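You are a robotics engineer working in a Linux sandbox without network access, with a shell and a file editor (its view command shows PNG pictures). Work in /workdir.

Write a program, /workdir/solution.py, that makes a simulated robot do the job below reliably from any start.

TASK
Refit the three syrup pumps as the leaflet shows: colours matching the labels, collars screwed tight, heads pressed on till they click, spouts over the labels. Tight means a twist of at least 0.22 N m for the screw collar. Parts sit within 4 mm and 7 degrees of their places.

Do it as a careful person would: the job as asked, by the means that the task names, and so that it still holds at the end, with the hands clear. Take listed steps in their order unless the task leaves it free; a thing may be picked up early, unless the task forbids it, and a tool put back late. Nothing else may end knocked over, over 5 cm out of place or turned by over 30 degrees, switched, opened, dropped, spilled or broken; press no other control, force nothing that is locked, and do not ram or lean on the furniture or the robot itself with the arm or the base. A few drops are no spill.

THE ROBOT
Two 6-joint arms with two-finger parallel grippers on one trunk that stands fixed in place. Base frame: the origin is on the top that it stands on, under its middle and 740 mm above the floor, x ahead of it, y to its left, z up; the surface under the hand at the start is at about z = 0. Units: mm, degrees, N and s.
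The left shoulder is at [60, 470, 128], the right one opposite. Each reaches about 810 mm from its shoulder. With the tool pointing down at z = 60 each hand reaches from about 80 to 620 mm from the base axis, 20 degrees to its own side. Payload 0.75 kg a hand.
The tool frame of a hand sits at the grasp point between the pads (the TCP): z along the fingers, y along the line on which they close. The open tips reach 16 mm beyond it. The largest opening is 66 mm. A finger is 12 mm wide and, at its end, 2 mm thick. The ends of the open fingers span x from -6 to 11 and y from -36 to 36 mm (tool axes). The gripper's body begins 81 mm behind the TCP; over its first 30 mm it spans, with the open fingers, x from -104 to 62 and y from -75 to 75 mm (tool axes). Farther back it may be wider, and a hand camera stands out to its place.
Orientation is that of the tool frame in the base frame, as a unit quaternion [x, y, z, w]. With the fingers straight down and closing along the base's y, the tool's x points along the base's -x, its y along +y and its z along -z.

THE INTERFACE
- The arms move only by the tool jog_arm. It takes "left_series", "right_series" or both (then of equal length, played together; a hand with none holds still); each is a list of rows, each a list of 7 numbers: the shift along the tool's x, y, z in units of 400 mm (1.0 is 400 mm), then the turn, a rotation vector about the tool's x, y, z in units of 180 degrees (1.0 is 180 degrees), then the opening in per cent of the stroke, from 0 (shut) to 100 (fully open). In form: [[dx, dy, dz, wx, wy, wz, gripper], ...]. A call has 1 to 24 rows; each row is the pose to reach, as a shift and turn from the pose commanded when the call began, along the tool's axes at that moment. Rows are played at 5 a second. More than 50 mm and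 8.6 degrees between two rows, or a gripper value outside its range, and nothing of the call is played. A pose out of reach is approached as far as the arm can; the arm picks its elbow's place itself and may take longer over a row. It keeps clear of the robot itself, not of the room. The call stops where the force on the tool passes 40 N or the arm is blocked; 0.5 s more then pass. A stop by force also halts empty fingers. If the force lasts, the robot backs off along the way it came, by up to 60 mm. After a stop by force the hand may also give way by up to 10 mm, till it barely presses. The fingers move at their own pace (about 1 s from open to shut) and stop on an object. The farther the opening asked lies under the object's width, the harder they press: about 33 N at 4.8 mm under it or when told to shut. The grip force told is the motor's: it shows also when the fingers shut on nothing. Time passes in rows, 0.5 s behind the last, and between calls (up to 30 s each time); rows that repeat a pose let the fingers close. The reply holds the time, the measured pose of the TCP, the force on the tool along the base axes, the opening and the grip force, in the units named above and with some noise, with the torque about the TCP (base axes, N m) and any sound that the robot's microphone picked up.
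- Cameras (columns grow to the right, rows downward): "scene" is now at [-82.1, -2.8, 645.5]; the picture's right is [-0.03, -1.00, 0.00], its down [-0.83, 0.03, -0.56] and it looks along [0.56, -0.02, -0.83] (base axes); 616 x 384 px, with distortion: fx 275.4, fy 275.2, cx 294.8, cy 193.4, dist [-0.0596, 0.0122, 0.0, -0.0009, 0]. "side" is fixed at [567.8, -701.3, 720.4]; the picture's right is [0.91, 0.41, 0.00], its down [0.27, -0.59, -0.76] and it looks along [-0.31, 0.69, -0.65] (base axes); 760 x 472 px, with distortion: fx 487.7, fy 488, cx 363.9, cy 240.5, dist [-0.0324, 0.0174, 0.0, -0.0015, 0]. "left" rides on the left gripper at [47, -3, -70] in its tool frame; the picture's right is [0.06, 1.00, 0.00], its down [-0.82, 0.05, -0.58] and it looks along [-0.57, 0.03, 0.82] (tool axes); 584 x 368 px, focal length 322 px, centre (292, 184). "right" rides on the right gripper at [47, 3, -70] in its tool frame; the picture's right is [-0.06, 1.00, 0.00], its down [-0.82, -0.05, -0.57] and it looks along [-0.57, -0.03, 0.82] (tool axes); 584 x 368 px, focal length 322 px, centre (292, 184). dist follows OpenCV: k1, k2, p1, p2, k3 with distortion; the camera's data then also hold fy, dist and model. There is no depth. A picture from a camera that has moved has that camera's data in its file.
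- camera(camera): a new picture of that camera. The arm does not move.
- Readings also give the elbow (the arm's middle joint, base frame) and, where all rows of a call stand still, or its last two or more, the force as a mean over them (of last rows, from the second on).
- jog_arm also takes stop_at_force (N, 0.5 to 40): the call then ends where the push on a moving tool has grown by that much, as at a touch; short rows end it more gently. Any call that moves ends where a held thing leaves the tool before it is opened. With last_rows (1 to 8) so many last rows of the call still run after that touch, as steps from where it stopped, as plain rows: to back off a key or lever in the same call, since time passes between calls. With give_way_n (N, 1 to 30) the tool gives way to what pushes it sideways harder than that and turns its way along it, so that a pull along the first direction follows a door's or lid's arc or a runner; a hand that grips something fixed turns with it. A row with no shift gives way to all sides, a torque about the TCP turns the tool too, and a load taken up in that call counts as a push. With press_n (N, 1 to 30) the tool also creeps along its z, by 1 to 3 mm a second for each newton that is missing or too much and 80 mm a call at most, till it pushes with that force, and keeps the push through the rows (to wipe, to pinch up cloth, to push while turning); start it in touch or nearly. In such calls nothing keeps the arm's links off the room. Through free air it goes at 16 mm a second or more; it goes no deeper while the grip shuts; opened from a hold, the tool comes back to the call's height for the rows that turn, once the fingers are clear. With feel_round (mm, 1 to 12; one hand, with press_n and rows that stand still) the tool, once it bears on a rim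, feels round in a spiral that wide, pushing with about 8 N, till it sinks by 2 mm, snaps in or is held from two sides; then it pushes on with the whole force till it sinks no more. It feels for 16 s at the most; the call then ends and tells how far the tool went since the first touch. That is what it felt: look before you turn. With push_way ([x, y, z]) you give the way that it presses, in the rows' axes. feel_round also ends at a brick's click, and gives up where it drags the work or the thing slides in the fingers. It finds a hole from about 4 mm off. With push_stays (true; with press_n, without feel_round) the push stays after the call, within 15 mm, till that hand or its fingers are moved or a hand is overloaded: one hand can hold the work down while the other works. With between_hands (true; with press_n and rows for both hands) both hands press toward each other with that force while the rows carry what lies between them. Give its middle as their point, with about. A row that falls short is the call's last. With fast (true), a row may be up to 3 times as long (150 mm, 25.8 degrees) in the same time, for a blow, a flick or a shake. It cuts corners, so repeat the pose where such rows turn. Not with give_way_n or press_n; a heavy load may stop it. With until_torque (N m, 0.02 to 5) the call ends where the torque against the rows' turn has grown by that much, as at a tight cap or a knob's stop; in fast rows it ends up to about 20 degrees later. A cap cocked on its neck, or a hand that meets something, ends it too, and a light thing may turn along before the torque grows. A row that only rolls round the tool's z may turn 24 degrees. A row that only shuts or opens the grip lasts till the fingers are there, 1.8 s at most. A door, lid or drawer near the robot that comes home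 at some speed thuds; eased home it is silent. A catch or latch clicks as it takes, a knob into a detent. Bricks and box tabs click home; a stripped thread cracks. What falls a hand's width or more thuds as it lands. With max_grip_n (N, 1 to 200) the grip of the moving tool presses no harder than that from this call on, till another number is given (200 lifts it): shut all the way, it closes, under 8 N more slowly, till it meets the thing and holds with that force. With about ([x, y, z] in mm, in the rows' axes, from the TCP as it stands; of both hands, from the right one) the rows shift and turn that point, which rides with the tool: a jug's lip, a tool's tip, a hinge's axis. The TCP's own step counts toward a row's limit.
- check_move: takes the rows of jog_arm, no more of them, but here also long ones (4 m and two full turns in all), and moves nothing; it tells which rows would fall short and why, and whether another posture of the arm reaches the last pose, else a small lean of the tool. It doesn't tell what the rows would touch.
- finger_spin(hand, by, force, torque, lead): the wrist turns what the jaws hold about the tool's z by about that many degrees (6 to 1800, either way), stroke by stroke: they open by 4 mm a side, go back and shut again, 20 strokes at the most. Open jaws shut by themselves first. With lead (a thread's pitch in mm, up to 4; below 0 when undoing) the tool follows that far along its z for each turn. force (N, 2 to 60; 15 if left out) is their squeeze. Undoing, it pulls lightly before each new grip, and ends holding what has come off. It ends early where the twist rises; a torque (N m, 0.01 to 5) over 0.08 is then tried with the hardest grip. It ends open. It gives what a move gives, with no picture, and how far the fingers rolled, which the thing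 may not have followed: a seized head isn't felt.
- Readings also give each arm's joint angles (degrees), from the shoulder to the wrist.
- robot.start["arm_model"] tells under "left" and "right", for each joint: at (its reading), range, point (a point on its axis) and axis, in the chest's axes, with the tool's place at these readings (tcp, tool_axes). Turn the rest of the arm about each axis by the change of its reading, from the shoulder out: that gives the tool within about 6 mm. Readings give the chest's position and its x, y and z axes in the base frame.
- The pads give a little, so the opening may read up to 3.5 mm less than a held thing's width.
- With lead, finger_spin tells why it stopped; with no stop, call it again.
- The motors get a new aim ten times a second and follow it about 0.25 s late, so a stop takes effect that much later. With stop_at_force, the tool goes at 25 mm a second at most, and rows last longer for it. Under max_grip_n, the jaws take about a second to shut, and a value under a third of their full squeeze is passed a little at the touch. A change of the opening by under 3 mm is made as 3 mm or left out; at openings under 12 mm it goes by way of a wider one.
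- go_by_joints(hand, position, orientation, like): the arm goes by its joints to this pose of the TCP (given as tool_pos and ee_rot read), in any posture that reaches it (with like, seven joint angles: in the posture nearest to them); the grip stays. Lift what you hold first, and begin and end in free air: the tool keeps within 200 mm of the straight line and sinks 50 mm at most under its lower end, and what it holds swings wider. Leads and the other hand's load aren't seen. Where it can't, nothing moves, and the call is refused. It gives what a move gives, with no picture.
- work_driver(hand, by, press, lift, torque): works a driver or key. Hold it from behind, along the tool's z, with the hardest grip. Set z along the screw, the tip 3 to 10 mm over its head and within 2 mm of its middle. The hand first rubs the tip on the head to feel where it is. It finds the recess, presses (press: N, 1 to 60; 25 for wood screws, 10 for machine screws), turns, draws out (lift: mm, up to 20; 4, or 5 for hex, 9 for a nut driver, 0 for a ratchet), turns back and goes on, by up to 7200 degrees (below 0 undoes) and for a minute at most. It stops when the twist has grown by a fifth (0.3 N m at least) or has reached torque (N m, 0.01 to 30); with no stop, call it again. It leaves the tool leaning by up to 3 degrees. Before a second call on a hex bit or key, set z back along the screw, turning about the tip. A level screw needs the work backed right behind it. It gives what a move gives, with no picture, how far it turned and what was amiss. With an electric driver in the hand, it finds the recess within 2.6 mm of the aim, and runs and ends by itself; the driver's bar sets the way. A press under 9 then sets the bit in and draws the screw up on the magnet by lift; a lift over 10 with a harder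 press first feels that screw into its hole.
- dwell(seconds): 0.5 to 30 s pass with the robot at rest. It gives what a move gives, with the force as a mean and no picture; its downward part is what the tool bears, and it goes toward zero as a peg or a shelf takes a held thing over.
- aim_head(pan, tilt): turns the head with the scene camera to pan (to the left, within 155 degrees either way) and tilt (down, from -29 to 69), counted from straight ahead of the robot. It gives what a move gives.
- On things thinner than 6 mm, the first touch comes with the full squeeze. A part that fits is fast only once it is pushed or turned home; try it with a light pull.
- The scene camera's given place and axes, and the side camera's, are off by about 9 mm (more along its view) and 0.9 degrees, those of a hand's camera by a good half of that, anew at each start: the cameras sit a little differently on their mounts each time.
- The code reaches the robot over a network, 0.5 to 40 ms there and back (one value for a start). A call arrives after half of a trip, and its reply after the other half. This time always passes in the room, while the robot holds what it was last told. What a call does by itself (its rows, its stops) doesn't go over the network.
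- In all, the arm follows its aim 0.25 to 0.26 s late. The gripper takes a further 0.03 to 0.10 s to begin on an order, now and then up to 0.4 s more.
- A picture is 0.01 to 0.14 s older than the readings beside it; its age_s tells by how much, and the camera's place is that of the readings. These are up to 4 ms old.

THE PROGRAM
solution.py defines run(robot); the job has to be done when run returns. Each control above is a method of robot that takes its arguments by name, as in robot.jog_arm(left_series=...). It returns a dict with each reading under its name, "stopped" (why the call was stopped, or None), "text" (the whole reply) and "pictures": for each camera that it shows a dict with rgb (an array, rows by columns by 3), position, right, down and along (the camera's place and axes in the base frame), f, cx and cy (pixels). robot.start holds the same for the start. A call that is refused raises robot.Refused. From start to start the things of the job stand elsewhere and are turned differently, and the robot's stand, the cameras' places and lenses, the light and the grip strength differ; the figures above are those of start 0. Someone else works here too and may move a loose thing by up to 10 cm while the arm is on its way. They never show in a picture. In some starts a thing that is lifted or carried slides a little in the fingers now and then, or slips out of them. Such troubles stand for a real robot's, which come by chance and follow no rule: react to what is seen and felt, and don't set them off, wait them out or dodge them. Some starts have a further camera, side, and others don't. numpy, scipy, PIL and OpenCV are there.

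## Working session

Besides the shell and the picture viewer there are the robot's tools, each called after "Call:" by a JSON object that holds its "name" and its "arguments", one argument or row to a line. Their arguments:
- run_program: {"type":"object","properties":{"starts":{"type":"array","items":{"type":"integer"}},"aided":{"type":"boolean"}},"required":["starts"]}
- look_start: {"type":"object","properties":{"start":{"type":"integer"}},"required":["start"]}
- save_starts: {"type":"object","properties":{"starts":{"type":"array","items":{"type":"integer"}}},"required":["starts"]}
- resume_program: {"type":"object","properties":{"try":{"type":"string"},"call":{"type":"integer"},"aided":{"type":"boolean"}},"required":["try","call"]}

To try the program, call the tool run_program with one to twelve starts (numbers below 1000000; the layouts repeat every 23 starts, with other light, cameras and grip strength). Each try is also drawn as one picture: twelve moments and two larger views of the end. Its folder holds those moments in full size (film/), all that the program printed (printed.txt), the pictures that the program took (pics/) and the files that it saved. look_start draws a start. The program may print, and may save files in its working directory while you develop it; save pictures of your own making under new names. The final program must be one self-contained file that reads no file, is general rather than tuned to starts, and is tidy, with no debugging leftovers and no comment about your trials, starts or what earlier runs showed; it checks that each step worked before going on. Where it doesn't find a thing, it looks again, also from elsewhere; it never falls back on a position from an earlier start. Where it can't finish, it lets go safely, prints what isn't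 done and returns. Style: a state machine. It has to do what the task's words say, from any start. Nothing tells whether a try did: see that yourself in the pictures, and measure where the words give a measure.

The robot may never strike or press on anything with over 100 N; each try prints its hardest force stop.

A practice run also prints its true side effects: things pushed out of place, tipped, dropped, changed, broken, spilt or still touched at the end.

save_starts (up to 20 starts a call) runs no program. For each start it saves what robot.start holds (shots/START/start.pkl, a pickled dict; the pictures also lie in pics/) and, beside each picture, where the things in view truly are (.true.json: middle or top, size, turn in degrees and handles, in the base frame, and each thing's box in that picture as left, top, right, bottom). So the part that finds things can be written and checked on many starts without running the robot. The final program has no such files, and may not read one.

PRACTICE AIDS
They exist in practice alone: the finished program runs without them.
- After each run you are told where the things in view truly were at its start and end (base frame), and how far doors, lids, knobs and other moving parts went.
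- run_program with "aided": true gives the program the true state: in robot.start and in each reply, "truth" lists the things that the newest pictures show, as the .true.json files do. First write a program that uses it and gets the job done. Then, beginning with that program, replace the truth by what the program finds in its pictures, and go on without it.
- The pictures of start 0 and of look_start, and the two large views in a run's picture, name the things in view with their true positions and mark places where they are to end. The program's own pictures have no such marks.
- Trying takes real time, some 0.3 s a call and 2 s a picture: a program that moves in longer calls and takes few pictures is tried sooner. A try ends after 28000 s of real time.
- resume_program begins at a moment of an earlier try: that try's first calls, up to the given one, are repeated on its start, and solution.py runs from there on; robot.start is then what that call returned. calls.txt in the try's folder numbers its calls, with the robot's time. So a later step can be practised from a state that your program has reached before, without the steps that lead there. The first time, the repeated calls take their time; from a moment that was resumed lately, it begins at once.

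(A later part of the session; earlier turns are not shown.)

```bash
cd /workdir; cat src/14_shapes.py src/16_calib.py src/18_room.py
```

```text
# ---------------------------------------------------------------- the shapes of things

COLOURS = ("orange", "green", "pink")
NECKS = {"orange": np.array([0, 90.0, 0]), "green": np.zeros(3), "pink": np.array([0, -90.0, 0])}
STATION_HALF = np.array([50.5, 140.5])      # the labels are on its -x side
STATION_TOP = 101.0
DISC_RADIUS = 30.6
NECK_TOP = 118.0


def box_edges(half, height, count):
    corners = [np.r_[half * sign, height] for sign in ([1, 1], [-1, 1], [-1, -1], [1, -1])]
    return np.vstack([line_edge(a, b, unit(a + b) * [1, 1, 0], count)
                      for a, b in zip(corners, corners[1:] + corners[:1])])


def station_shape(eye):
    discs = [(circle_edge(NECKS[c] + STATION_TOP * UP, DISC_RADIUS, 70), c) for c in COLOURS]
    return discs + [(box_edges(STATION_HALF, STATION_TOP, 25), None)]


def bare_station_shape(eye):
    rims = [circle_edge(NECKS[c] + NECK_TOP * UP, radius, 30) for c in COLOURS for radius in (11.0, 16.1)]
    return station_shape(eye) + [(np.vstack(rims), None)]


def finger_shape(gap):
    """The outline of both fingers as the hand's camera sees it, in the tool frame."""
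    lines = [((8.2, 1.06, 16), (13.25, 12.79, -10), (1, 0, 0.2), 25),
             ((6.5, -0.07, 15.25), (-2, -0.11, 15.22), (0, -1, 0), 10),
             ((-1.31, -0.17, 16), (-18.3, 4.53, -30), (0, -1, 0), 30)]
    one = np.vstack([line_edge(*line) for line in lines])
    one[:, 0, 1] += gap / 2
    return lambda eye: [(np.vstack([one, one * [1, -1, 1]]), "dark")]


FINGER_HULL = np.array([[8.4, 0.6, 16.3], [-1.6, -0.4, 16.3], [22, 33, -55], [-28, 7, -55], [-28, 45, -55]])


class Solid:
    """A turned part: its profile runs from the foot to the top as (radius, height), about its own z."""

    def __init__(self, profile, tone, bores=(), spout=()):
        self.radii, self.heights = np.array(profile, float).T
        self.tone, self.bores, self.spout = tone, bores, spout
        self.height, self.lowest = self.heights[-1], 0.0
        levels = np.union1d(self.heights, np.arange(self.heights[0], self.height, 10))
        self.skin = np.vstack([circle_edge(z * UP, self.radii[abs(self.heights - z) < 0.1].max(
            initial=np.interp(z, self.heights, self.radii)), 8)[:, 0] for z in levels]
            + [np.linspace(a, b, 5) for a, b, _ in spout])

    def above(self, lowest, tone):
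        """The same part where it shows only above some height."""
        shown = copy.copy(self)
        shown.lowest, shown.tone = lowest, tone
        return shown

    def __call__(self, eye):
        corners = list(zip(self.radii, self.heights))
        edges = [circle_edge(z * UP, r, int(12 + 2.5 * r)) for r, z in corners]
        edges += [circle_edge(self.height * UP, r, int(12 + 2.5 * r)) for r in self.bores]
        for (r0, z0), (r1, z1) in zip(corners, corners[1:]):
            if z1 - z0 > 3:
                edges += flanks(eye, Pose(z0 * UP), r0, r1, z1 - z0)
        for a, b, radius in self.spout:
            way = np.subtract(b, a)
            edges += flanks(eye, Pose(a, rot_y(np.arctan2(way[0], way[2]))), radius, radius, norm(way))
        edges = np.vstack(edges)
        edges = edges[edges[:, 0, 2] >= self.lowest]
        near = edges[:, 0] + 0.5 * edges[:, 2]
        steps = np.arange(-70, 70, 0.7)
        ray = near[:, None] + unit(near - eye)[:, None] * steps[:, None]
        within = norm(ray[..., :2], axis=2) < np.interp(ray[..., 2], self.heights, self.radii, 0, 0)
        shown, backed = ~within[:, steps < -0.5].any(1), within[:, steps >= -0.5].any(1)
        return [(edges[shown & ~backed], self.tone), (edges[shown & backed], None)]


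def flanks(eye, foot, r0, r1, length):
    """The two outline edges of a cone that rises along the z of foot."""
    eye = foot.inverse()(eye)
    cosine = (r0 + (r1 - r0) * eye[2] / length) / max(norm(eye[:2]), 1e-6)
    if abs(cosine) > 0.9:
        return []
    edges = []
    for sign in (1, -1):
        out = rot_z(np.arctan2(eye[1], eye[0]) + sign * np.arccos(cosine))[:, 0]
        edges.append(line_edge(foot(r0 * out), foot(r1 * out + length * UP), foot.axes @ out, int(length / 1.5) + 1))
    return edges



class Boxes:
    """The outline of a blue holder made of boxes, each given by two opposite corners."""

    def __init__(self, *boxes):
        self.low, self.high = np.sort(np.array(boxes, float), 1).transpose(1, 0, 2)
        edges = []
        for low, high in zip(self.low, self.high):
            for axis, signs in itertools.product(range(3), itertools.product((-1, 1), repeat=2)):
                outward, along = np.insert(signs, axis, 0), np.eye(3)[axis] * (high - low) / 2
                middle = (low + high + outward * (high - low)) / 2
                edges.append(line_edge(middle - along, middle + along, unit(outward), int(norm(along) / 3)))
        self.edges = np.vstack(edges)

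    def __call__(self, eye):
        edges = self.edges.copy()
        across = unit(np.cross(edges[:, 1], edges[:, 0] - eye))
        edges[:, 2] = across * np.sign(np.sum(across * edges[:, 2], 1, keepdims=True))
        rays = (edges[:, 0] + 0.5 * edges[:, 2] - eye)[:, None] + 1e-9
        crossings = np.sort([(self.low - eye) / rays, (self.high - eye) / rays], 0)
        return [(edges[(crossings[0].max(2) > crossings[1].min(2)).all(1)], "blue")]


class Kind:
    """A sort of part. It is gripped at a height over its foot, with some width, and lifted clear of its holder.
    On the pump its foot meets the entry, is let go, and ends on the seat, at the given heights over the table.
    In a holder and on the pump, it shows from the height that is sunk upward."""

    def __init__(self, name, shape, grip, width, lift, heights, sunk=0.0):
        self.name, self.shape, self.grip, self.width, self.lift = name, shape, grip, width, lift
        self.entry, self.release, self.seat = heights
        self.cue, self.depth_spread = (by_tone, 0.2) if shape.tone == "wire" else (by_grain, 1.0)
        self.stored, self.seated = shape.above(sunk, shape.tone or "not blue"), shape.above(sunk, shape.tone)


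SPOUT = [((12, 0, 16.5), (41.7, 0, 15.5), 3.4), ((41.7, 0, 15.5), (48.5, 0, 9), 3.4)]
NECK = Kind("neck", Solid([(16.1, STATION_TOP), (16.1, NECK_TOP)], None, [11]), 0, 0, 0, (0, 0, 0))
BARREL = Kind("barrel", Solid([(3.8, 0), (3.8, 38), (10.5, 48), (10.5, 88), (15.1, 88), (15.1, 90.4), (11, 90.4), (11, 108)],
                              None, [9.5]), 100.5, 21.0, 106, (118, 30, 30), 87.9)
SPRING = Kind("spring", Solid([(7.5, 0.5), (7.5, 39.5)], "wire"), 32, 13.7, 45, (138, 118, 88), 12)
PLUNGERS = {c: Kind(c + " plunger", Solid([(7.7, 0.6), (7.7, 9), (5.05, 9), (5.05, 49.4), (3.95, 52)], c, [2.3]),
                    43, 8.8, 35, (138, 128, 128), 9.5) for c in COLOURS}
COLLAR = Kind("collar", Solid([(20.6, 0), (20.6, 19.5), (15, 20.5), (13.6, 36)], "dark", [6]),
              30.5, 28.6, 35, (180, 115, 106))
HEADS = {c: Kind(c + " head", Solid([(12.5, 0), (12.5, 18.4), (14.45, 22.4), (13, 24)], c, [], SPOUT),
                 20, 27.3, 35, (181, 177, 170)) for c in COLOURS}


class Holder:
    """The stand or the board: its outline, its size, and its slots with the kinds that each may hold."""

    def __init__(self, name, shape, slots):
        self.name, self.shape, self.slots = name, shape, slots
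        self.top = shape.high[:, 2].max()
        self.kinds = {kind for _, kind in slots}


STAND = Holder("stand", Boxes([(-95, -42, 0), (95, 42, 6)], [(-94.5, -21.5, 88.5), (94.5, 21.5, 100)],
                              [(87, -20, 0), (93, 20, 90)], [(-87, -20, 0), (-93, 20, 90)]),
               [((x, 0, 12), BARREL) for x in (-60, 0, 60)])
BOARD = Holder("board", Boxes([(-95, -55, 0), (95, 55, 13)]),
               [((x, y, 13 if kind is SPRING else 5), kind)
                for x in (-60, 0, 60) for y in (-30, 30) for kind in (SPRING, *PLUNGERS.values())])


# ---------------------------------------------------------------- calibration of an arm on the station

# spreads of: joint offsets, the base's shift and tilt, the camera's shift and turn on its mount
CALIBRATION_SPREAD = np.r_[rad([3, 1, 1, 3, 2, 3]), 20, 20, 4, rad([0.4, 0.4, 0.01]), 7, 7, 7, rad([0.5, 0.5, 0.5])]
POSE_NOISE = np.diag(np.r_[[0.2] * 3, rad([0.1] * 3)] ** 2)


class Calibration:
    """What lies between an arm's readings and the truth, learned from its camera's views of known shapes."""

    def __init__(self, kin):
        self.kin = kin
        self.nominal_mounts = []
        self.sightings = []
        self.fingers = None
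        self.x = np.zeros(len(CALIBRATION_SPREAD))

    def note_mount(self, joints, reported):
        mount = self.kin.forward(joints).inverse() * reported
        self.nominal_mounts.append(np.r_[mount.at, vec_of(mount.axes)])
        middle = np.median(self.nominal_mounts, 0)
        self.nominal = Pose(middle[:3], rot_of(middle[3:]))
        self.apply(self.x)

    def apply(self, x):
        values = x * CALIBRATION_SPREAD
        self.x, self.offsets = x, values[:6]
        self.base = Pose(self.kin.shoulder).moved(values[6:12]) * Pose(-self.kin.shoulder)
        self.mount = self.nominal.moved(values[12:])

    def joints_of(self, reported):
        """The joint readings behind a camera pose that came with a picture."""
        return self.kin.inverse(reported * self.nominal.inverse())

    def tool(self, joints):
        return self.base * self.kin.forward(joints + self.offsets)

    @staticmethod
    def sighting(view, fit):
        """A fitted pose in the camera's frame, with the matrix that turns a miss into standard deviations."""
        turn = np.kron(np.eye(2), view.pose.axes.T)
        seen = view.pose.inverse() * fit.pose
        lever = np.eye(6)
        lever[:3, 3:] = np.cross(seen.at, np.eye(3))
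        covariance = turn @ fit.covariance @ turn.T + lever @ POSE_NOISE @ lever.T
        return seen, np.linalg.inv(np.linalg.cholesky(covariance))

    def solve(self, station):
        joints = [self.joints_of(reported) for reported, _, _ in self.sightings]

        def misses(x):
            self.apply(x)
            pairs = [((self.tool(q) * self.mount).inverse() * station, *rest)
                     for q, (_, *rest) in zip(joints, self.sightings)]
            if self.fingers:
                pairs.append((self.mount.inverse(), *self.fingers))
            each = [whiten @ expected.twist_to(seen) for expected, seen, whiten in pairs]
            return np.concatenate([x] + [miss / (1 + miss @ miss / 50) ** 0.25 for miss in each])

        result = least_squares(misses, self.x, method="lm", xtol=1e-4, ftol=1e-5)
        self.apply(result.x)
        return np.sqrt(np.mean(result.fun ** 2))


def coarse_station(view, station, reach):
    """The station's pose, swung about the camera so that its three discs cover their colours."""
    shifts = np.array(list(itertools.product(range(-reach, reach + 1, 1 + reach // 40), repeat=2)))
    score = np.zeros(len(shifts))
    for colour in COLOURS:
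        for radius, sign in ((DISC_RADIUS - 5, 1), (DISC_RADIUS + 6, -1)):
            ring = station(circle_edge(NECKS[colour] + STATION_TOP * UP, radius, 20)[:, 0])
            score += sign * sample(view.tone(colour), view.project(ring) + shifts[:, None]).mean(1)
    right, down = shifts[np.argmax(score)] / view.focal
    return view.pose * Pose(axes=rot_of([-down, right, 0])) * view.pose.inverse() * station


# ---------------------------------------------------------------- what stands in the way

def block(pose, half, bottom, top, radius=0.0):
    """A rectangle, widened by a radius and raised from bottom to top in its own frame."""
    return np.r_[pose.at, pose.axes.ravel(), np.ones(2) * half, bottom, top, radius]


def post(place, radius, top):
    return block(Pose([place[0], place[1], 0]), 0, -100, top, radius)


class Obstacles:
    """Named groups of blocks."""

    def __init__(self):
        self.groups = {}

    def put(self, name, *blocks):
        self.groups[name] = blocks
        self.blocks = np.array([one for group in self.groups.values() for one in group])
        self.names = [name for name, group in self.groups.items() for _ in group]

    def gaps(self, balls, spared=()):
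        """For each block that isn't spared, its distance from the nearest of these balls."""
        blocks = self.blocks[[name not in spared for name in self.names]]
        local = (balls[:, :3] - blocks[:, None, :3]) @ blocks[:, 3:12].reshape(-1, 3, 3)
        half_x, half_y, bottom, top, radius = blocks[:, 12:].T[:, :, None]
        x, y, z = abs(local[..., 0]) - half_x, abs(local[..., 1]) - half_y, local[..., 2]
        return (beyond(beyond(x, y) - radius, np.maximum(z - top, bottom - z)) - balls[:, 3]).min(1)


def beyond(a, b):
    """The distance from a corner, given those from its two sides; negative inside."""
    return np.hypot(np.maximum(a, 0), np.maximum(b, 0)) + np.minimum(np.maximum(a, b), 0)


def balls(a, b, radius, count):
    """A row of balls as (x, y, z, radius); the arms' bodies are made of these."""
    return np.c_[np.linspace(a, b, count), np.linspace(*np.ones(2) * radius, count)]


def ball_gap(a, b):
    return (cdist(a[:, :3], b[:, :3]) - a[:, 3:] - b[:, 3]).min()


FINGER_BALLS = np.vstack([balls((6, 1.5, 13), (15, 17, -45), (3, 10), 7),
                          balls((0.5, 1.5, 13), (-17, 17, -45), (3, 10), 7), balls((-10, 20, -65), (8, 20, -65), 16, 2)])
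HAND_BALLS = np.vstack([balls((-16, -60, -95), (-16, 60, -95), 17, 7), balls((12, -60, -95), (12, 60, -95), 17, 7),
                        balls((-82, 0, -114), (-45, 0, -112), (28, 20), 3), balls((50, 0, -76), (40, 0, -95), 20, 2),
                        balls((0, 0, -135), (0, 0, -200), 38, 3)])
MAST_BALLS = balls((0, 0, 70), (-82, 0, 640), 24, 24)
SIDE_WALLS = 622.0


def blocks_of(kind, pose):
    shape = kind.shape
    return [block(pose, 0, z0, z1, max(r0, r1))
            for r0, r1, z0, z1 in zip(shape.radii, shape.radii[1:], shape.heights, shape.heights[1:]) if z1 - z0 > 2] + [
        block(pose * Pose([30, 0, 0]), (18, 0), 6, 20, 3.4) for _ in shape.spout[:1]]
```

```bash
cd /workdir; cat src/20_arm.py src/30_cell.py
```

```text
# ---------------------------------------------------------------- moving one arm

FRICTION = rad([0.20, 0.16, 0.48, 0.06, 0.16, 0.22])     # how far each joint trails its command
SHOULDER_FRICTION = rad([0, 0.0012, 0, 0, 0, 0])         # and how much farther for each mm of the wrist's reach
SAG = rad([0.0, 0.8, 0.6, 0.0, 0.0, 0.0])
COMPLIANCE = rad([0.22, 0.22, 0.22, 0.55, 0.55, 0.55]) / 1000     # per N mm
STROKE = 66.0
TUCKED = rad([0, -22, 88, 0, 112, 0])
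PAD = np.array([3.2, 0.0, 11.0])            # the middle between the pads, in the tool frame
AIM = unit(np.array([-0.39, 0.0, 0.92]))    # the hand camera's line of sight just past the fingertips


class Setback(Exception):
    """A step did not work out."""


class Arm:
    """One arm. Poses are true poses: the readings, corrected by what calibration has found."""

    def __init__(self, robot, side):
        self.robot, self.side = robot, side
        self.kin = Kinematics(robot.start, side)
        self.calibration = Calibration(self.kin)
        self.lead = np.zeros(6)
        self.opening = STROKE
        self.load = np.zeros((0, 3))
        self.read(robot.start)
        self.lens = View(robot.start["pictures"][side])
        self.calibration.note_mount(self.joints, self.lens.pose)

    def read(self, reply):
        coarse = rad(np.array(reply[self.side + "_joint angles"])[JOINTS])
        jac = self.kin.jacobian(coarse)[:3]
        miss = np.array(reply[self.side + "_tool_pos"]) - self.kin.forward(coarse).at
        self.joints = coarse + np.linalg.solve(jac.T @ jac + np.eye(6) * 4e4, jac.T @ miss)
        self.gap = reply[self.side + "_finger_gap"]
        self.force = np.array(reply[self.side + "_wrist_force"])
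        self.twist = -np.array(reply[self.side + "_torque"]) @ self.kin.forward(self.joints).axes[:, 2]
        self.stopped, self.text = reply.get("stopped"), reply.get("text", "")

    def pose(self):
        return self.calibration.tool(self.joints)

    def solve(self, tool):
        q = self.kin.inverse(self.calibration.base.inverse() * tool)
        if q is None or self.kin.margin(q - self.calibration.offsets) < rad(1.5):
            return None
        return q - self.calibration.offsets

    def body(self, q, gap, loaded=True):
        """The balls of the hand with its load, of the forearm, and of the upper arm."""
        tcp, axes, (shoulder, _, elbow, wrist, _, _), joint_axes = self.kin.frames(q + self.calibration.offsets)
        finger = FINGER_BALLS + [0, gap / 2, 0, 0]
        load = self.load if loaded else self.load[:0]
        hand = np.vstack([finger, finger * [1, -1, 1, 1], HAND_BALLS, np.c_[load, np.ones(len(load))]])
        hand[:, :3] = Pose(tcp, axes)(hand[:, :3])
        crook = shoulder + rot_of(-joint_axes[1] * np.arctan2(UPPER_ARM[0], UPPER_ARM[2])) @ unit(elbow - shoulder) * 300
        parts = hand, balls(elbow, wrist, 32, 7), balls(shoulder, crook, (45, 32), 7)
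        return [np.c_[self.calibration.base(part[:, :3]), part[:, 3]] for part in parts]

    def mounted(self, view, tool, gap):
        """The view as this hand's camera has it from a tool pose, with the fingers in its way."""
        view.tool, view.pose, view.clear = tool, tool * self.calibration.mount, np.ones_like(view.clear)
        for sign in (1, -1):
            view.hide(tool((FINGER_HULL + [0, gap / 2, 0]) * [1, sign, 1]))
        return view

    def look(self):
        view = View(self.robot.camera(camera=self.side)["pictures"][self.side])
        view.reported = view.pose
        self.calibration.note_mount(self.joints, view.reported)
        return self.mounted(view, self.calibration.tool(self.calibration.joints_of(view.reported)), self.gap)

    def outlook(self):
        """What the camera can see past the fingers and their load, in the tool frame."""
        view = self.mounted(copy.copy(self.lens), Pose(), max(self.gap, self.opening))
        view.hide(self.load)
        return view

    def friction(self, q):
        return FRICTION + SHOULDER_FRICTION * norm((self.kin.frames(q)[2][3] - self.kin.shoulder)[:2])

    def jog(self, rows, **options):
        rows = [[*row, 100 * self.opening / STROKE] for row in np.array(rows, float).tolist()]
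        self.read(self.robot.jog_arm(**{self.side + "_series": rows}, **options))

    def play(self, path, pressing=False, **options):
        """One call through a list of joint vectors, each joint led by its friction."""
        command = self.joints + self.lead - SAG
        into = self.kin.forward(command).inverse()
        rows, last, before = [], self.joints, self.joints
        lead = np.clip(self.lead, -self.friction(last), self.friction(last))
        for q in path:
            moving = abs(q - last) > rad(0.025)
            lead, last = np.where(moving, self.friction(q) * np.sign(q - last), lead), np.where(moving, q, last)
            for between in self.spaced(command, [q + lead - SAG], 48, 8.3):
                step = into * self.kin.forward(between)
                rows.append([*(step.at / 400), *(vec_of(step.axes) / np.pi)])
            command = q + lead - SAG
        self.jog(rows, **options)
        behind, friction = command + SAG - self.joints, self.friction(self.joints)
        if self.stopped:
            self.lead = np.zeros(6)
        elif pressing:
            self.lead = behind
        else:
            sliding = (self.joints - before) * np.sign(lead) > rad(0.12)
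            self.lead = np.where(sliding, lead, np.clip(behind, -friction, friction))

    def spaced(self, start, corners, length, turn=6.0):
        """The joint-space path through the corners, cut into steps of this length and turn at most."""
        path = []
        for a, b in zip([start] + corners[:-1], corners):
            moves = [self.kin.jacobian(a + (b - a) * s) @ (b - a) for s in np.linspace(0, 1, 2 + int(4 * norm(b - a)))]
            count = int(max(max(norm(move[:3]) / length, norm(move[3:]) / rad(turn)) for move in moves)) + 1
            path += [a + (b - a) * (k + 1) / count for k in range(count)]
        return path

    def follow(self, path):
        for k in range(0, len(path), 19):
            self.play(path[k:k + 19] + path[k:k + 19][-1:])
            if self.stopped:
                raise Setback(f"the {self.side} arm was stopped: {self.stopped}")

    def line(self, tool, step):
        """Joint vectors along the straight line to a tool pose."""
        start = self.pose()
        twist = start.twist_to(tool)
        count = int(max(norm(twist[:3]) / step, norm(twist[3:]) / rad(5))) + 1
        path = [self.solve(start.moved(twist * (k + 1) / count)) for k in range(count)]
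        if any(q is None for q in path) or abs(np.diff([self.joints] + path, axis=0)).max() > rad(45):
            raise Setback(f"the {self.side} arm can't reach along a line")
        return path

    def glide(self, tool, step=10.0):
        self.follow(self.line(tool, step))

    def land(self, tool, point=PAD, tolerance=1.0):
        """Glide slowly, and again while a point of the tool is off its place."""
        for _ in range(3):
            self.glide(tool, 4)
            if norm((tool(point) - self.pose()(point)) * [1, 1, 0.4]) < tolerance:
                return

    def probe(self, tool, force):
        """Glide until a touch with this force; tells whether there was one."""
        path = self.line(tool, 5)
        for k in range(0, len(path), 20):
            self.play(path[k:k + 20], stop_at_force=force)
            if self.stopped:
                return True
        return False

    def press(self, point, force):
        """Press straight down with a point of the tool, which is in touch; then ease off. Tells whether it clicked."""
        q = self.joints
        bend = COMPLIANCE * (self.kin.jacobian(q + self.calibration.offsets, point)[:3].T @ (-force * UP))
        self.play([q + bend * share for share in (0.2, 0.4, 0.6, 0.8, 1, 1, 1)], pressing=True)
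        heard = self.text
        self.play([self.joints] * 2)
        return any(sound in heard + self.text for sound in ("snap", "click"))

    def roll(self, by, sink=0.0, step=8.0, **options):
        """Turn about the tool's z by some degrees, while sinking along it."""
        count = int(abs(by) / step) + 1
        shares = np.r_[np.arange(1, count + 1) / count, 1]
        self.jog(np.outer(shares, [0, 0, sink / 400, 0, 0, by / 180]), **options)
        self.lead[5] = self.friction(self.joints)[5] * np.sign(by) * self.kin.signs[5]

    def rolled(self):
        return deg(self.joints[5] * self.kin.signs[5])

    def grip(self, opening):
        """Move the fingers alone."""
        self.opening, before = opening, self.joints
        self.jog(np.zeros((3, 6)))
        self.lead = self.lead + before - self.joints


# ---------------------------------------------------------------- both arms about the station

def best_of(choices, cost):
    """The least cost and its choice; (inf, None) if there is no finite one."""
    return min([(np.inf, None)] + [(cost(choice), choice) for choice in choices], key=lambda pair: pair[0])


class Cell:
    """Both arms, the station and other obstacles, and ways between these."""

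    def __init__(self, robot):
        self.robot = robot
        self.arms = [Arm(robot, side) for side in ("left", "right")]
        self.obstacles, self.leaflet = Obstacles(), Obstacles()
        self.obstacles.put("table", block(Pose(), 5000, -100, 0))
        self.obstacles.put("robot", post((0, 0), 52, 75), *[post(arm.kin.shoulder, 104, 22) for arm in self.arms])
        self.parked = {arm: np.vstack([MAST_BALLS, *arm.body(TUCKED, STROKE)]) for arm in self.arms}
        self.station = None
        self.fitted = {colour: [NECK] for colour in COLOURS}
        self.head_mount = Pose()
        self.random = np.random.default_rng(0)

    def other(self, arm):
        return self.arms[arm is self.arms[0]]

    def clearances(self, arm, q, gap, spared=(), loaded=True, others=None):
        """The arm's distances from the obstacles and the robot, and that from where a leaflet may stand."""
        hand, forearm, upper = arm.body(q, gap, loaded)
        moving = np.vstack([hand, forearm])
        everything = np.vstack([moving, upper])
        own = np.vstack([upper, balls(arm.kin.shoulder * [1, 1, 0.2], arm.kin.shoulder * [1, 1, 0.7], 62, 3)])
        return (np.r_[self.obstacles.gaps(moving, spared), ball_gap(hand, own),
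                      ball_gap(moving, self.parked[self.other(arm)] if others is None else others),
                      2 * (SIDE_WALLS - abs(everything[:, 1]) - everything[:, 3]).min()],
                self.leaflet.gaps(hand)[0] if self.station else np.inf)

    def unease(self, arm, tool, gap, spared=(), least=0.0, loaded=False):
        """How awkward a tool pose is; infinite if it is out of reach or collides."""
        q = arm.solve(tool)
        if q is None:
            return np.inf
        clearances, leaflet = self.clearances(arm, q, gap, spared, loaded)
        if clearances.min() < least:
            return np.inf
        return (np.sum(np.maximum(0, least + 20 - clearances) ** 2) / 100 + max(0, 10 - leaflet) / 15
                + max(0, 8 - deg(arm.kin.margin(q))) / 3 + (q[3] / rad(35)) ** 2 + (q[5] / rad(130)) ** 2)

    def travel(self, arm, goal, margin=15.0):
        """Go to a posture through free air, by the first way that is clear."""
        other, gap = self.other(arm), max(arm.gap, arm.opening)
        others = np.vstack([MAST_BALLS, *other.body(other.joints, STROKE)])

        def slack(q):
            clearances, leaflet = self.clearances(arm, q, gap, others=others)
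            return np.r_[clearances, leaflet + margin]

        def tucked(q, share):
            return q + (TUCKED - q) * [0, 1, 1, 1, 1, 0] * share

        def free(vias):
            path = arm.spaced(arm.joints, vias + [goal], 12)
            for k in self.random.permutation(len(path)):
                near = [gaps - 1.5 + 0.15 * 12 * steps for gaps, steps in zip(ends, (k + 1, len(path) - 1 - k))]
                if (slack(path[k]) < np.minimum(np.minimum(*near), margin)).any():
                    return False
            return True

        ends = slack(arm.joints), slack(goal)
        ways = [[tucked(arm.joints + (goal - arm.joints) * at, share) for at in places] for share, places in (
            (0, ()), (0.15, (0.5,)), (0.15, (0, 1)), (0.3, (0.5,)), (0.3, (0, 1)), (0.6, (0, 1)), (1, (0, 1)))]
        for attempt in range(300):
            vias = ways[attempt] if attempt < len(ways) else [
                tucked(q, self.random.random()) + self.random.normal(0, 0.2, 6) for q in (arm.joints, goal)]
            if all(arm.kin.margin(q) > rad(2) for q in vias) and free(vias):
                return arm.follow(arm.spaced(arm.joints, vias + [goal], 36))
        raise Setback(f"the {arm.side} arm has no free way")

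    def park(self, arm):
        if abs(arm.joints - TUCKED).max() > rad(5):
            self.travel(arm, TUCKED)

    def go(self, arm, tool):
        """Bring the tool to a pose, with the other arm out of the way."""
        q = arm.solve(tool)
        if q is None:
            raise Setback(f"the {arm.side} arm can't reach")
        self.park(self.other(arm))
        self.travel(arm, q)

    def withdraw(self, arm):
        """Rise until the hand and its load are clear of everything."""
        for height in range(0, 140, 10):
            q = arm.solve(raised(arm.pose(), height))
            if q is not None and self.clearances(arm, q, arm.gap)[0].min() > 12:
                return arm.glide(raised(arm.pose(), height), 6) if height else None

    def viewpoint(self, arm, target, distance, axes):
        """The tool pose from which the camera sees the target from this distance, or None if it is hidden."""
        eye = target - axes @ AIM * distance
        if self.obstacles.gaps(balls(eye, target + unit(eye - target) * 35, 0, 30)).min() > 0:
            return Pose(eye - axes @ arm.calibration.mount.at, axes)

    def look_at(self, points, distance, tilts=(-15, 0, 20)):
        """The arm that sees these points best and its picture of them; None if neither does."""
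        def cost(choice):
            arm, tool = choice
            unease = self.unease(arm, tool, STROKE, least=15) if tool else np.inf
            if unease == np.inf:
                return unease
            return (unease + 8 * (1 - outlooks[arm].shows(tool.inverse()(points)))
                    + 0.5 * abs(arm.solve(tool) - arm.joints).max())

        outlooks = {arm: arm.mounted(copy.copy(arm.lens), Pose(), STROKE) for arm in self.arms}
        _, choice = best_of([(arm, self.viewpoint(arm, points.mean(0), distance, tool_down(rad(yaw), rad(tilt))))
                             for arm in self.arms for yaw in range(0, 360, 20) for tilt in tilts], cost)
        if choice:
            arm, tool = choice
            arm.opening = STROKE
            self.go(arm, tool)
            return arm, arm.look()

    def scene_view(self):
        for arm in self.arms:
            self.park(arm)
        view = View(self.robot.camera(camera="scene")["pictures"]["scene"])
        view.pose = view.pose * self.head_mount
        for arm in self.arms:
            view.hide_balls(np.vstack(arm.body(arm.joints, STROKE)))
        return view

    def find_station(self):
        """Look for the station with the head camera, in other directions too if need be."""
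        for pan in (None, 0, 45, -45):
            if pan is not None:
                self.robot.aim_head(pan=pan, tilt=55)
            view = self.scene_view()
            finds = [scan(view, station_shape, turned(Pose(place), 180, 5), grid(25, 5))
                     for place in peaks(view, "green", STATION_TOP, DISC_RADIUS, 3)]
            score, pose = max(finds, key=lambda find: find[0], default=(0, None))
            if score > 0.3:
                return self.set_station(Fit([view], station_shape, pose, freedom((10, 10, 0), (0, 0, 5)), (4, 3, 2)).pose)
        raise Setback("the station is nowhere to be seen")

    def track_station(self, view):
        """Correct the station's place from a hand's view; tells whether it is still about there."""
        view = copy.copy(view)
        view.clear = view.clear.copy()
        for colour, kinds in self.fitted.items():
            for kind in kinds:
                skin = self.seat(colour, kind.seat)(kind.shape.skin)
                view.hide(skin[skin[:, 2] >= STATION_TOP - 2])
        _, pose = scan(view, station_shape, [Pose(self.station.at * [1, 1, 0], self.station.axes)], grid(9, 1.5))
        fit = Fit([view], station_shape, pose, freedom((3, 3, 1), (0, 0, 1)), (5, 3, 2, 2))
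        note("station", fit.count, fit.quality, self.station.twist_to(fit.pose) * [1, 1, 1, 0, 0, 57.3])
        if fit.count > 30 and fit.quality > 0.3:
            self.set_station(fit.pose)
            return True
        return False

    def set_station(self, pose):
        self.station = pose
        self.obstacles.put("station", block(pose, STATION_HALF + 3, -100, STATION_TOP))
        self.leaflet.put("leaflet", block(pose * Pose([215, -50, 130], rot_y(rad(-60))), (160, 280), -999, 0))
        for colour, kinds in self.fitted.items():
            self.obstacles.put(colour, *[one for kind in kinds for one in blocks_of(kind, self.seat(colour, kind.seat))])

    def seat(self, colour, height):
        """A part's pose on a pump, with its foot at this height and its x over the label."""
        return self.station * Pose(NECKS[colour] + height * UP, rot_z(np.pi))

    def calibration_postures(self, arm, count):
        """Postures that see the station, as unlike each other as may be; the first one sees it from afar."""
        heading = bearing(self.station.at - arm.kin.shoulder)
        choices = []
        for _ in range(600):
            y, yaw, tilt, lean, roll, distance = self.random.uniform([-70, -60, -5, -10, -45, 170], [70, 60, 35, 10, 45, 290])
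            axes = tool_down(heading + rad(yaw), rad(tilt)) @ rot_of([rad(lean), 0, 0]) @ rot_z(rad(roll))
            tool = self.viewpoint(arm, self.station([0, y, NECK_TOP]), distance, axes)
            q = arm.solve(tool) if tool else None
            if q is not None and arm.kin.margin(q) > rad(4):
                clearances, leaflet = self.clearances(arm, q, STROKE)
                if clearances.min() > 45 and leaflet > 0:
                    choices.append((q, distance - abs(y)))
        if len(choices) < count:
            raise Setback(f"the {arm.side} arm can't look at the station")
        postures = np.array([q for q, _ in choices])
        chosen = [int(np.argmax([overview for _, overview in choices]))]
        while len(chosen) < count:
            apart = norm((postures[:, None] - postures[chosen]) / postures.std(0), axis=2).min(1)
            chosen.append(int(np.argmax(apart)))
        order = chosen[:1]
        while len(order) < count:
            order.append(min(set(chosen) - set(order), key=lambda k: abs(postures[k] - postures[order[-1]]).max()))
        return postures[order]

    def calibrate(self, arm):
        """Learn how far the arm and its camera are from their readings, from many views of the station."""
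        calibration, pictures = arm.calibration, []
        self.park(self.other(arm))
        for q in self.calibration_postures(arm, 14):
            self.travel(arm, q, 40)
            view = arm.look()
            view.clear[:] = 1
            pictures.append(view.rgb)
            fit = Fit([view], bare_station_shape, coarse_station(view, self.station, 90), freedom(30, 8), (12, 8, 5, 3, 2, 2))
            if fit.count > 120 and fit.quality > 0.4:
                calibration.sightings.append((view.reported, *calibration.sighting(view, fit)))
                calibration.solve(self.station)
        if len(calibration.sightings) < 8:
            raise Setback(f"the {arm.side} camera doesn't see the station well enough")
        view.develop(np.quantile(pictures, 0.7, axis=0))
        view.pose = calibration.mount
        fit = Fit([view], finger_shape(arm.gap), Pose(), freedom(3, 1))
        if fit.quality > 0.6:
            calibration.fingers = calibration.sighting(view, fit)
        rest = calibration.solve(self.station)
        note("calibrated", arm.side, len(calibration.sightings), fit.quality, rest, deg(calibration.offsets))

    def anchor(self):
        """Put the station where the two calibrated arms say that it stands, and set the head camera right by it."""
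        seen = [arm.calibration.base(arm.kin.shoulder) for arm in self.arms]
        true = [arm.kin.shoulder for arm in self.arms]
        turn = rot_z(wrap(bearing(true[0] - true[1]) - bearing(seen[0] - seen[1])))
        self.set_station(Pose((np.mean(true, 0) - turn @ np.mean(seen, 0)) * [1, 1, 0], turn) * self.station)
        for arm in self.arms:
            arm.calibration.solve(self.station)
        view = self.scene_view()
        fit = Fit([view], bare_station_shape, coarse_station(view, self.station, 20), freedom(10, 1), (5, 3, 2, 2))
        if fit.quality > 0.3:
            self.head_mount = self.head_mount * view.pose.inverse() * self.station * fit.pose.inverse() * view.pose
        note("anchored", self.station.at, deg(bearing(self.station.axes[:, 0])), fit.quality)
```

```bash
cd /workdir; cat src/34_stock.py src/40_plan.py
```

```text
# ---------------------------------------------------------------- finding the parts

LOOSE_KINDS = (COLLAR, *HEADS.values())
NEAR = 450.0        # from farther off, a camera doesn't make out what a holder holds


class Thing:
    """A part that has been seen, in a holder or loose."""

    def __init__(self, kind, pose, holder=None):
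        self.kind, self.pose, self.holder = kind, pose, holder
        self.shape = kind.stored if holder else kind.shape

    def middle(self):
        return self.pose(self.kind.shape.height / 2 * UP)


def sighted(view, thing, span, turn=0):
    """Look for a standing thing within a span and a turn of its pose: the outline's score, and its fit."""
    step = max(1.5, norm(thing.pose.at - view.pose.at) / 300)
    guesses = turned(thing.pose, turn, max(turn / 12, 7.5)) if thing.shape.spout else [thing.pose]
    score, pose = scan(view, thing.shape, guesses, grid(span, step))
    return score, Fit([view], thing.shape, pose, freedom((3, 3, thing.kind.depth_spread), (0, 0, 5)), (4, 3, 2))


def in_hand(view, kind, pose):
    """Look for a held part, which may have slid along its axis or tipped between the pads: a score, and its fit."""
    view = copy.copy(view)
    view.clear = np.ones_like(view.clear)
    side, up = view.tool.axes[:, 1], pose.axes[:, 2]
    across = unit(np.cross(side, up))
    axes = np.array([across, np.cross(up, across), up])
    pivot, tilts = Pose(pose(kind.grip * UP)), np.arange(-15, 15.1, 1.5)
    guesses = [pivot * Pose(axes=rot_of(side * rad(tilt))) * pivot.inverse() * pose for tilt in tilts]
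    shifts = np.array(list(itertools.product(np.arange(-3, 3.1, 0.5), (-0.5, 0, 0.5), np.arange(-14, 14.1, 0.7))))
    tolls = (0.015 * shifts[:, 0] ** 2 + 0.008 * np.hypot(2, tilts[:, None])
             + 0.02 / kind.depth_spread ** 0.5 * np.log1p(shifts[:, 2] ** 2))
    score, pose = scan(view, kind.shape, guesses, shifts @ axes, kind.cue, tolls)
    spread = freedom((0.5, 0.3, kind.depth_spread), (0.5, 1.5, 3), axes.T, kind.grip * up)
    return score, Fit([view], kind.shape, pose, spread, (3, 2, 2))


class Stock:
    """The holders and parts that have been seen; each is an obstacle, too."""

    def __init__(self, cell):
        self.cell = cell
        self.holders = {}
        self.things = []
        self.mirages = []

    def of(self, kind):
        return [thing for thing in self.things if thing.kind is kind]

    def add(self, thing):
        for old in [old for old in self.things if norm(old.middle() - thing.middle()) < 22]:
            self.drop(old)
        self.things.append(thing)
        self.cell.obstacles.put(thing, *blocks_of(thing.kind, thing.pose))

    def drop(self, thing):
        if thing in self.things:
            self.things.remove(thing)
            self.cell.obstacles.put(thing)

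    def put_holder(self, holder, pose):
        """Record where a holder stands; if that is a new place, what it holds has to be looked at again."""
        old = self.holders.get(holder)
        if old and (norm(old.at - pose.at) > 10 or abs(old.axes[:, 0] @ pose.axes[:, 1]) > 0.1):
            self.empty(holder)
        self.holders[holder] = pose
        low, high = holder.shape.low, holder.shape.high
        self.cell.obstacles.put(holder, *[block(pose * Pose((a + b) / 2), (b - a)[:2] / 2, -100, (b - a)[2] / 2)
                                          for a, b in zip(low, high)])

    def empty(self, holder):
        for thing in [thing for thing in self.things if thing.holder is holder]:
            self.drop(thing)

    def track_holder(self, view, holder):
        """Tells whether a holder is still about where it was."""
        _, pose = scan(view, holder.shape, turned(self.holders[holder], 4, 2), grid(8, 2))
        fit = Fit([view], holder.shape, pose, freedom((3, 3, 1), (0, 0, 2)), (5, 3, 2))
        note("holder", holder.name, fit.count, fit.quality, fit.pose.at - self.holders[holder].at)
        return fit.quality > 0.25

    def note(self, view):
        """Take in all that a view shows."""
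        cell = self.cell
        view.hide_balls(np.vstack([MAST_BALLS, [0, 0, 30, 55]] + [np.r_[arm.kin.shoulder[:2], 40, 75] for arm in cell.arms]))
        view.hide(cell.station(np.array(list(itertools.product(*zip(-STATION_HALF - 3, STATION_HALF + 3), (0, NECK_TOP))))))
        for colour, kinds in cell.fitted.items():
            for kind in kinds:
                view.hide(cell.seat(colour, kind.seat)(1.1 * kind.shape.skin))
        self.note_holders(view)
        for holder, pose in self.holders.items():
            if norm(pose.at - view.pose.at) < NEAR:
                self.note_slots(view, holder, pose)
        self.note_loose(view)

    def note_holders(self, view):
        finds = {holder: [scan(view, holder.shape, turned(Pose(place), 90, 6), grid(45, 5))
                          for place in peaks(view, "blue", holder.top * 0.6, 60, 3)] + [(0.0, None)]
                 for holder in (STAND, BOARD)}
        pairs = [pair for pair in itertools.product(*finds.values())
                 if not (pair[0][1] and pair[1][1]) or norm(pair[0][1].at - pair[1][1].at) > 95]
        for holder, (score, pose) in zip(finds, max(pairs, key=lambda pair: sum(max(find[0], 0.4) for find in pair))):
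            if score > 0.4:
                fit = Fit([view], holder.shape, pose, freedom((5, 5, 1), (0, 0, 4)), (6, 4, 3, 2))
                note("see", holder.name, score, fit.quality, fit.pose.at, deg(bearing(fit.pose.axes[:, 0])))
                if fit.quality > 0.4:
                    self.put_holder(holder, fit.pose)

    def note_slots(self, view, holder, pose):
        best = {}
        for place, kind in holder.slots:
            thing = Thing(kind, Pose(pose.at * [1, 1, 0], pose.axes) * Pose(place), holder)
            score, thing.pose = scan(view, thing.shape, [thing.pose], grid(4, 1))
            best[place[:2]] = max(best.get(place[:2], (0, None)), (score, thing), key=lambda find: find[0])
        note("slots", [(thing and thing.kind.name, round(float(score), 2)) for score, thing in best.values()])
        for score, thing in best.values():
            if score > 0.3:
                self.add(thing)

    def note_loose(self, view):
        far = view.pose.at[2] > NEAR
        for thing in list(self.things):
            if thing.holder:
                view.hide(thing.pose(thing.kind.shape.skin * 1.2))
        for kind in LOOSE_KINDS:
            finds = []
            for place in peaks(view, kind.shape.tone, kind.shape.height / 2, kind.shape.radii.max(), 6):
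                if not (far and any(kind is k and norm(place - at)[()] < 25 for k, at in self.mirages)):
                    score, fit = sighted(view, Thing(kind, Pose(place)), 12, 180)
                    if score > 0.3:
                        note("see", kind.name, score, fit.quality, fit.pose.at, deg(bearing(fit.pose.axes[:, 0])))
                    if score > 0.45 and fit.quality > 0.35:
                        finds.append((score, Thing(kind, fit.pose)))
            for _, thing in sorted(finds, key=lambda find: find[0])[-3 if kind is COLLAR else -1:]:
                for old in self.of(kind) if kind is not COLLAR else ():
                    self.drop(old)
                self.add(thing)

    def views(self, kind, around):
        """Ever more views in which a kind of part may be found: from the head, of its holder, and of the whole table."""
        yield self.cell.scene_view()
        targets = [(pose(np.array([place for place, _ in holder.slots]) + 35 * UP + (holder is STAND) * 60 * UP), distance)
                   for distance in (230, 280) for holder, pose in self.holders.items() if kind in holder.kinds]
        places = [np.array([[x, y, 10.0]]) for x in (40, 190, 340, 490) for y in range(-480, 481, 160)]
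        targets += [(place, 300) for place in sorted(places, key=lambda place: norm(place - around))]
        for points, distance in targets:
            looked = self.cell.look_at(points, distance)
            if looked:
                yield looked[1]


# ---------------------------------------------------------------- choosing a grasp

APPROACH = 45.0     # how far behind a grasp the hand stops to look
HOVER = 14.0        # how far over its entry a part is brought through free air
SPREAD = 18.0       # how much wider than a part the fingers open
TURNS = rad(np.arange(-180, 180, 10))
SPOUT_TURNS = [turn for turn in TURNS if abs(np.sin(turn)) < 0.66]


class Berth:
    """Where a part is let go, how far above that it first meets something, and the obstacles that it may touch there."""

    def __init__(self, pose, lead_in, spared=()):
        self.pose, self.lead_in, self.spared = pose, lead_in, spared


def grasp_pose(kind, pose, turn, pitch):
    axes = pose.axes @ tool_down(turn, pitch)
    return Pose(pose(kind.grip * UP) - axes @ PAD, axes)


def summed(costs):
    """The sum of costs that are worked out one by one, up to the first infinite one."""
    total = 0.0
    for cost in costs:
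        total += cost
        if total == np.inf:
            break
    return total


def pick_cost(cell, arm, thing, tool):
    return summed(cell.unease(arm, pose, thing.kind.width + SPREAD, (thing,))
                  for pose in (tool, raised(tool, thing.kind.lift), backed(tool, APPROACH)))


def place_cost(cell, arm, kind, berth, tool):
    return summed(cell.unease(arm, pose, kind.width + SPREAD, berth.spared)
                  for pose in (raised(tool, berth.lead_in + HOVER + 5), tool, backed(tool, APPROACH)))


def plan_move(cell, thing, berth):
    """The easiest way to bring a thing to a berth with one grasp: its cost, and the arm, turn and pitch."""
    kind, best = thing.kind, (np.inf, None)

    def pick(turn):
        return pick_cost(cell, arm, thing, grasp_pose(kind, thing.pose, turn, pitch))

    def place(turn):
        return place_cost(cell, arm, kind, berth, grasp_pose(kind, berth.pose, turn, pitch))

    for pitch, arm in itertools.product(rad(np.arange(0, 45, 5)), cell.arms):
        toll = (pitch / rad(18)) ** 2
        if toll > best[0]:
            break
        if kind.shape.spout:
            cost, turn = best_of(SPOUT_TURNS, lambda turn: summed(step(turn) for step in (place, pick)))
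        else:
            cost, turn = best_of(TURNS, pick)
            cost += best_of(TURNS, place)[0] if cost + toll < best[0] else 0
        if cost + toll < best[0]:
            best = (cost + toll, (arm, turn, pitch))
    return best


def plan_relay(cell, thing, berth):
    """A free spot on the table by way of which a thing can go to a berth in two moves: the cost, and the spot."""
    def cost(spot):
        return summed(plan_move(cell, start, end)[0] for start, end in (
            (thing, spot), (Thing(thing.kind, spot.pose), berth)))

    places = [np.array([x, y, 0.0]) for x in range(80, 420, 30) for y in range(-240, 241, 30)]
    places = [place for place in places
              if cell.obstacles.gaps(np.array([[*place[:2], 20, 0]]), ("table", thing)).min() > 58
              and cell.leaflet.gaps(np.array([[*place[:2], 20, 0]]))[0] > 40]
    places.sort(key=lambda place: abs(place[1] - (berth.pose.at[1] + thing.pose.at[1]) / 4) + 0.3 * abs(place[0] - 200))
    return best_of([Berth(Pose(place, berth.pose.axes), 0, (thing,)) for place in places[:12:2]], cost)
```

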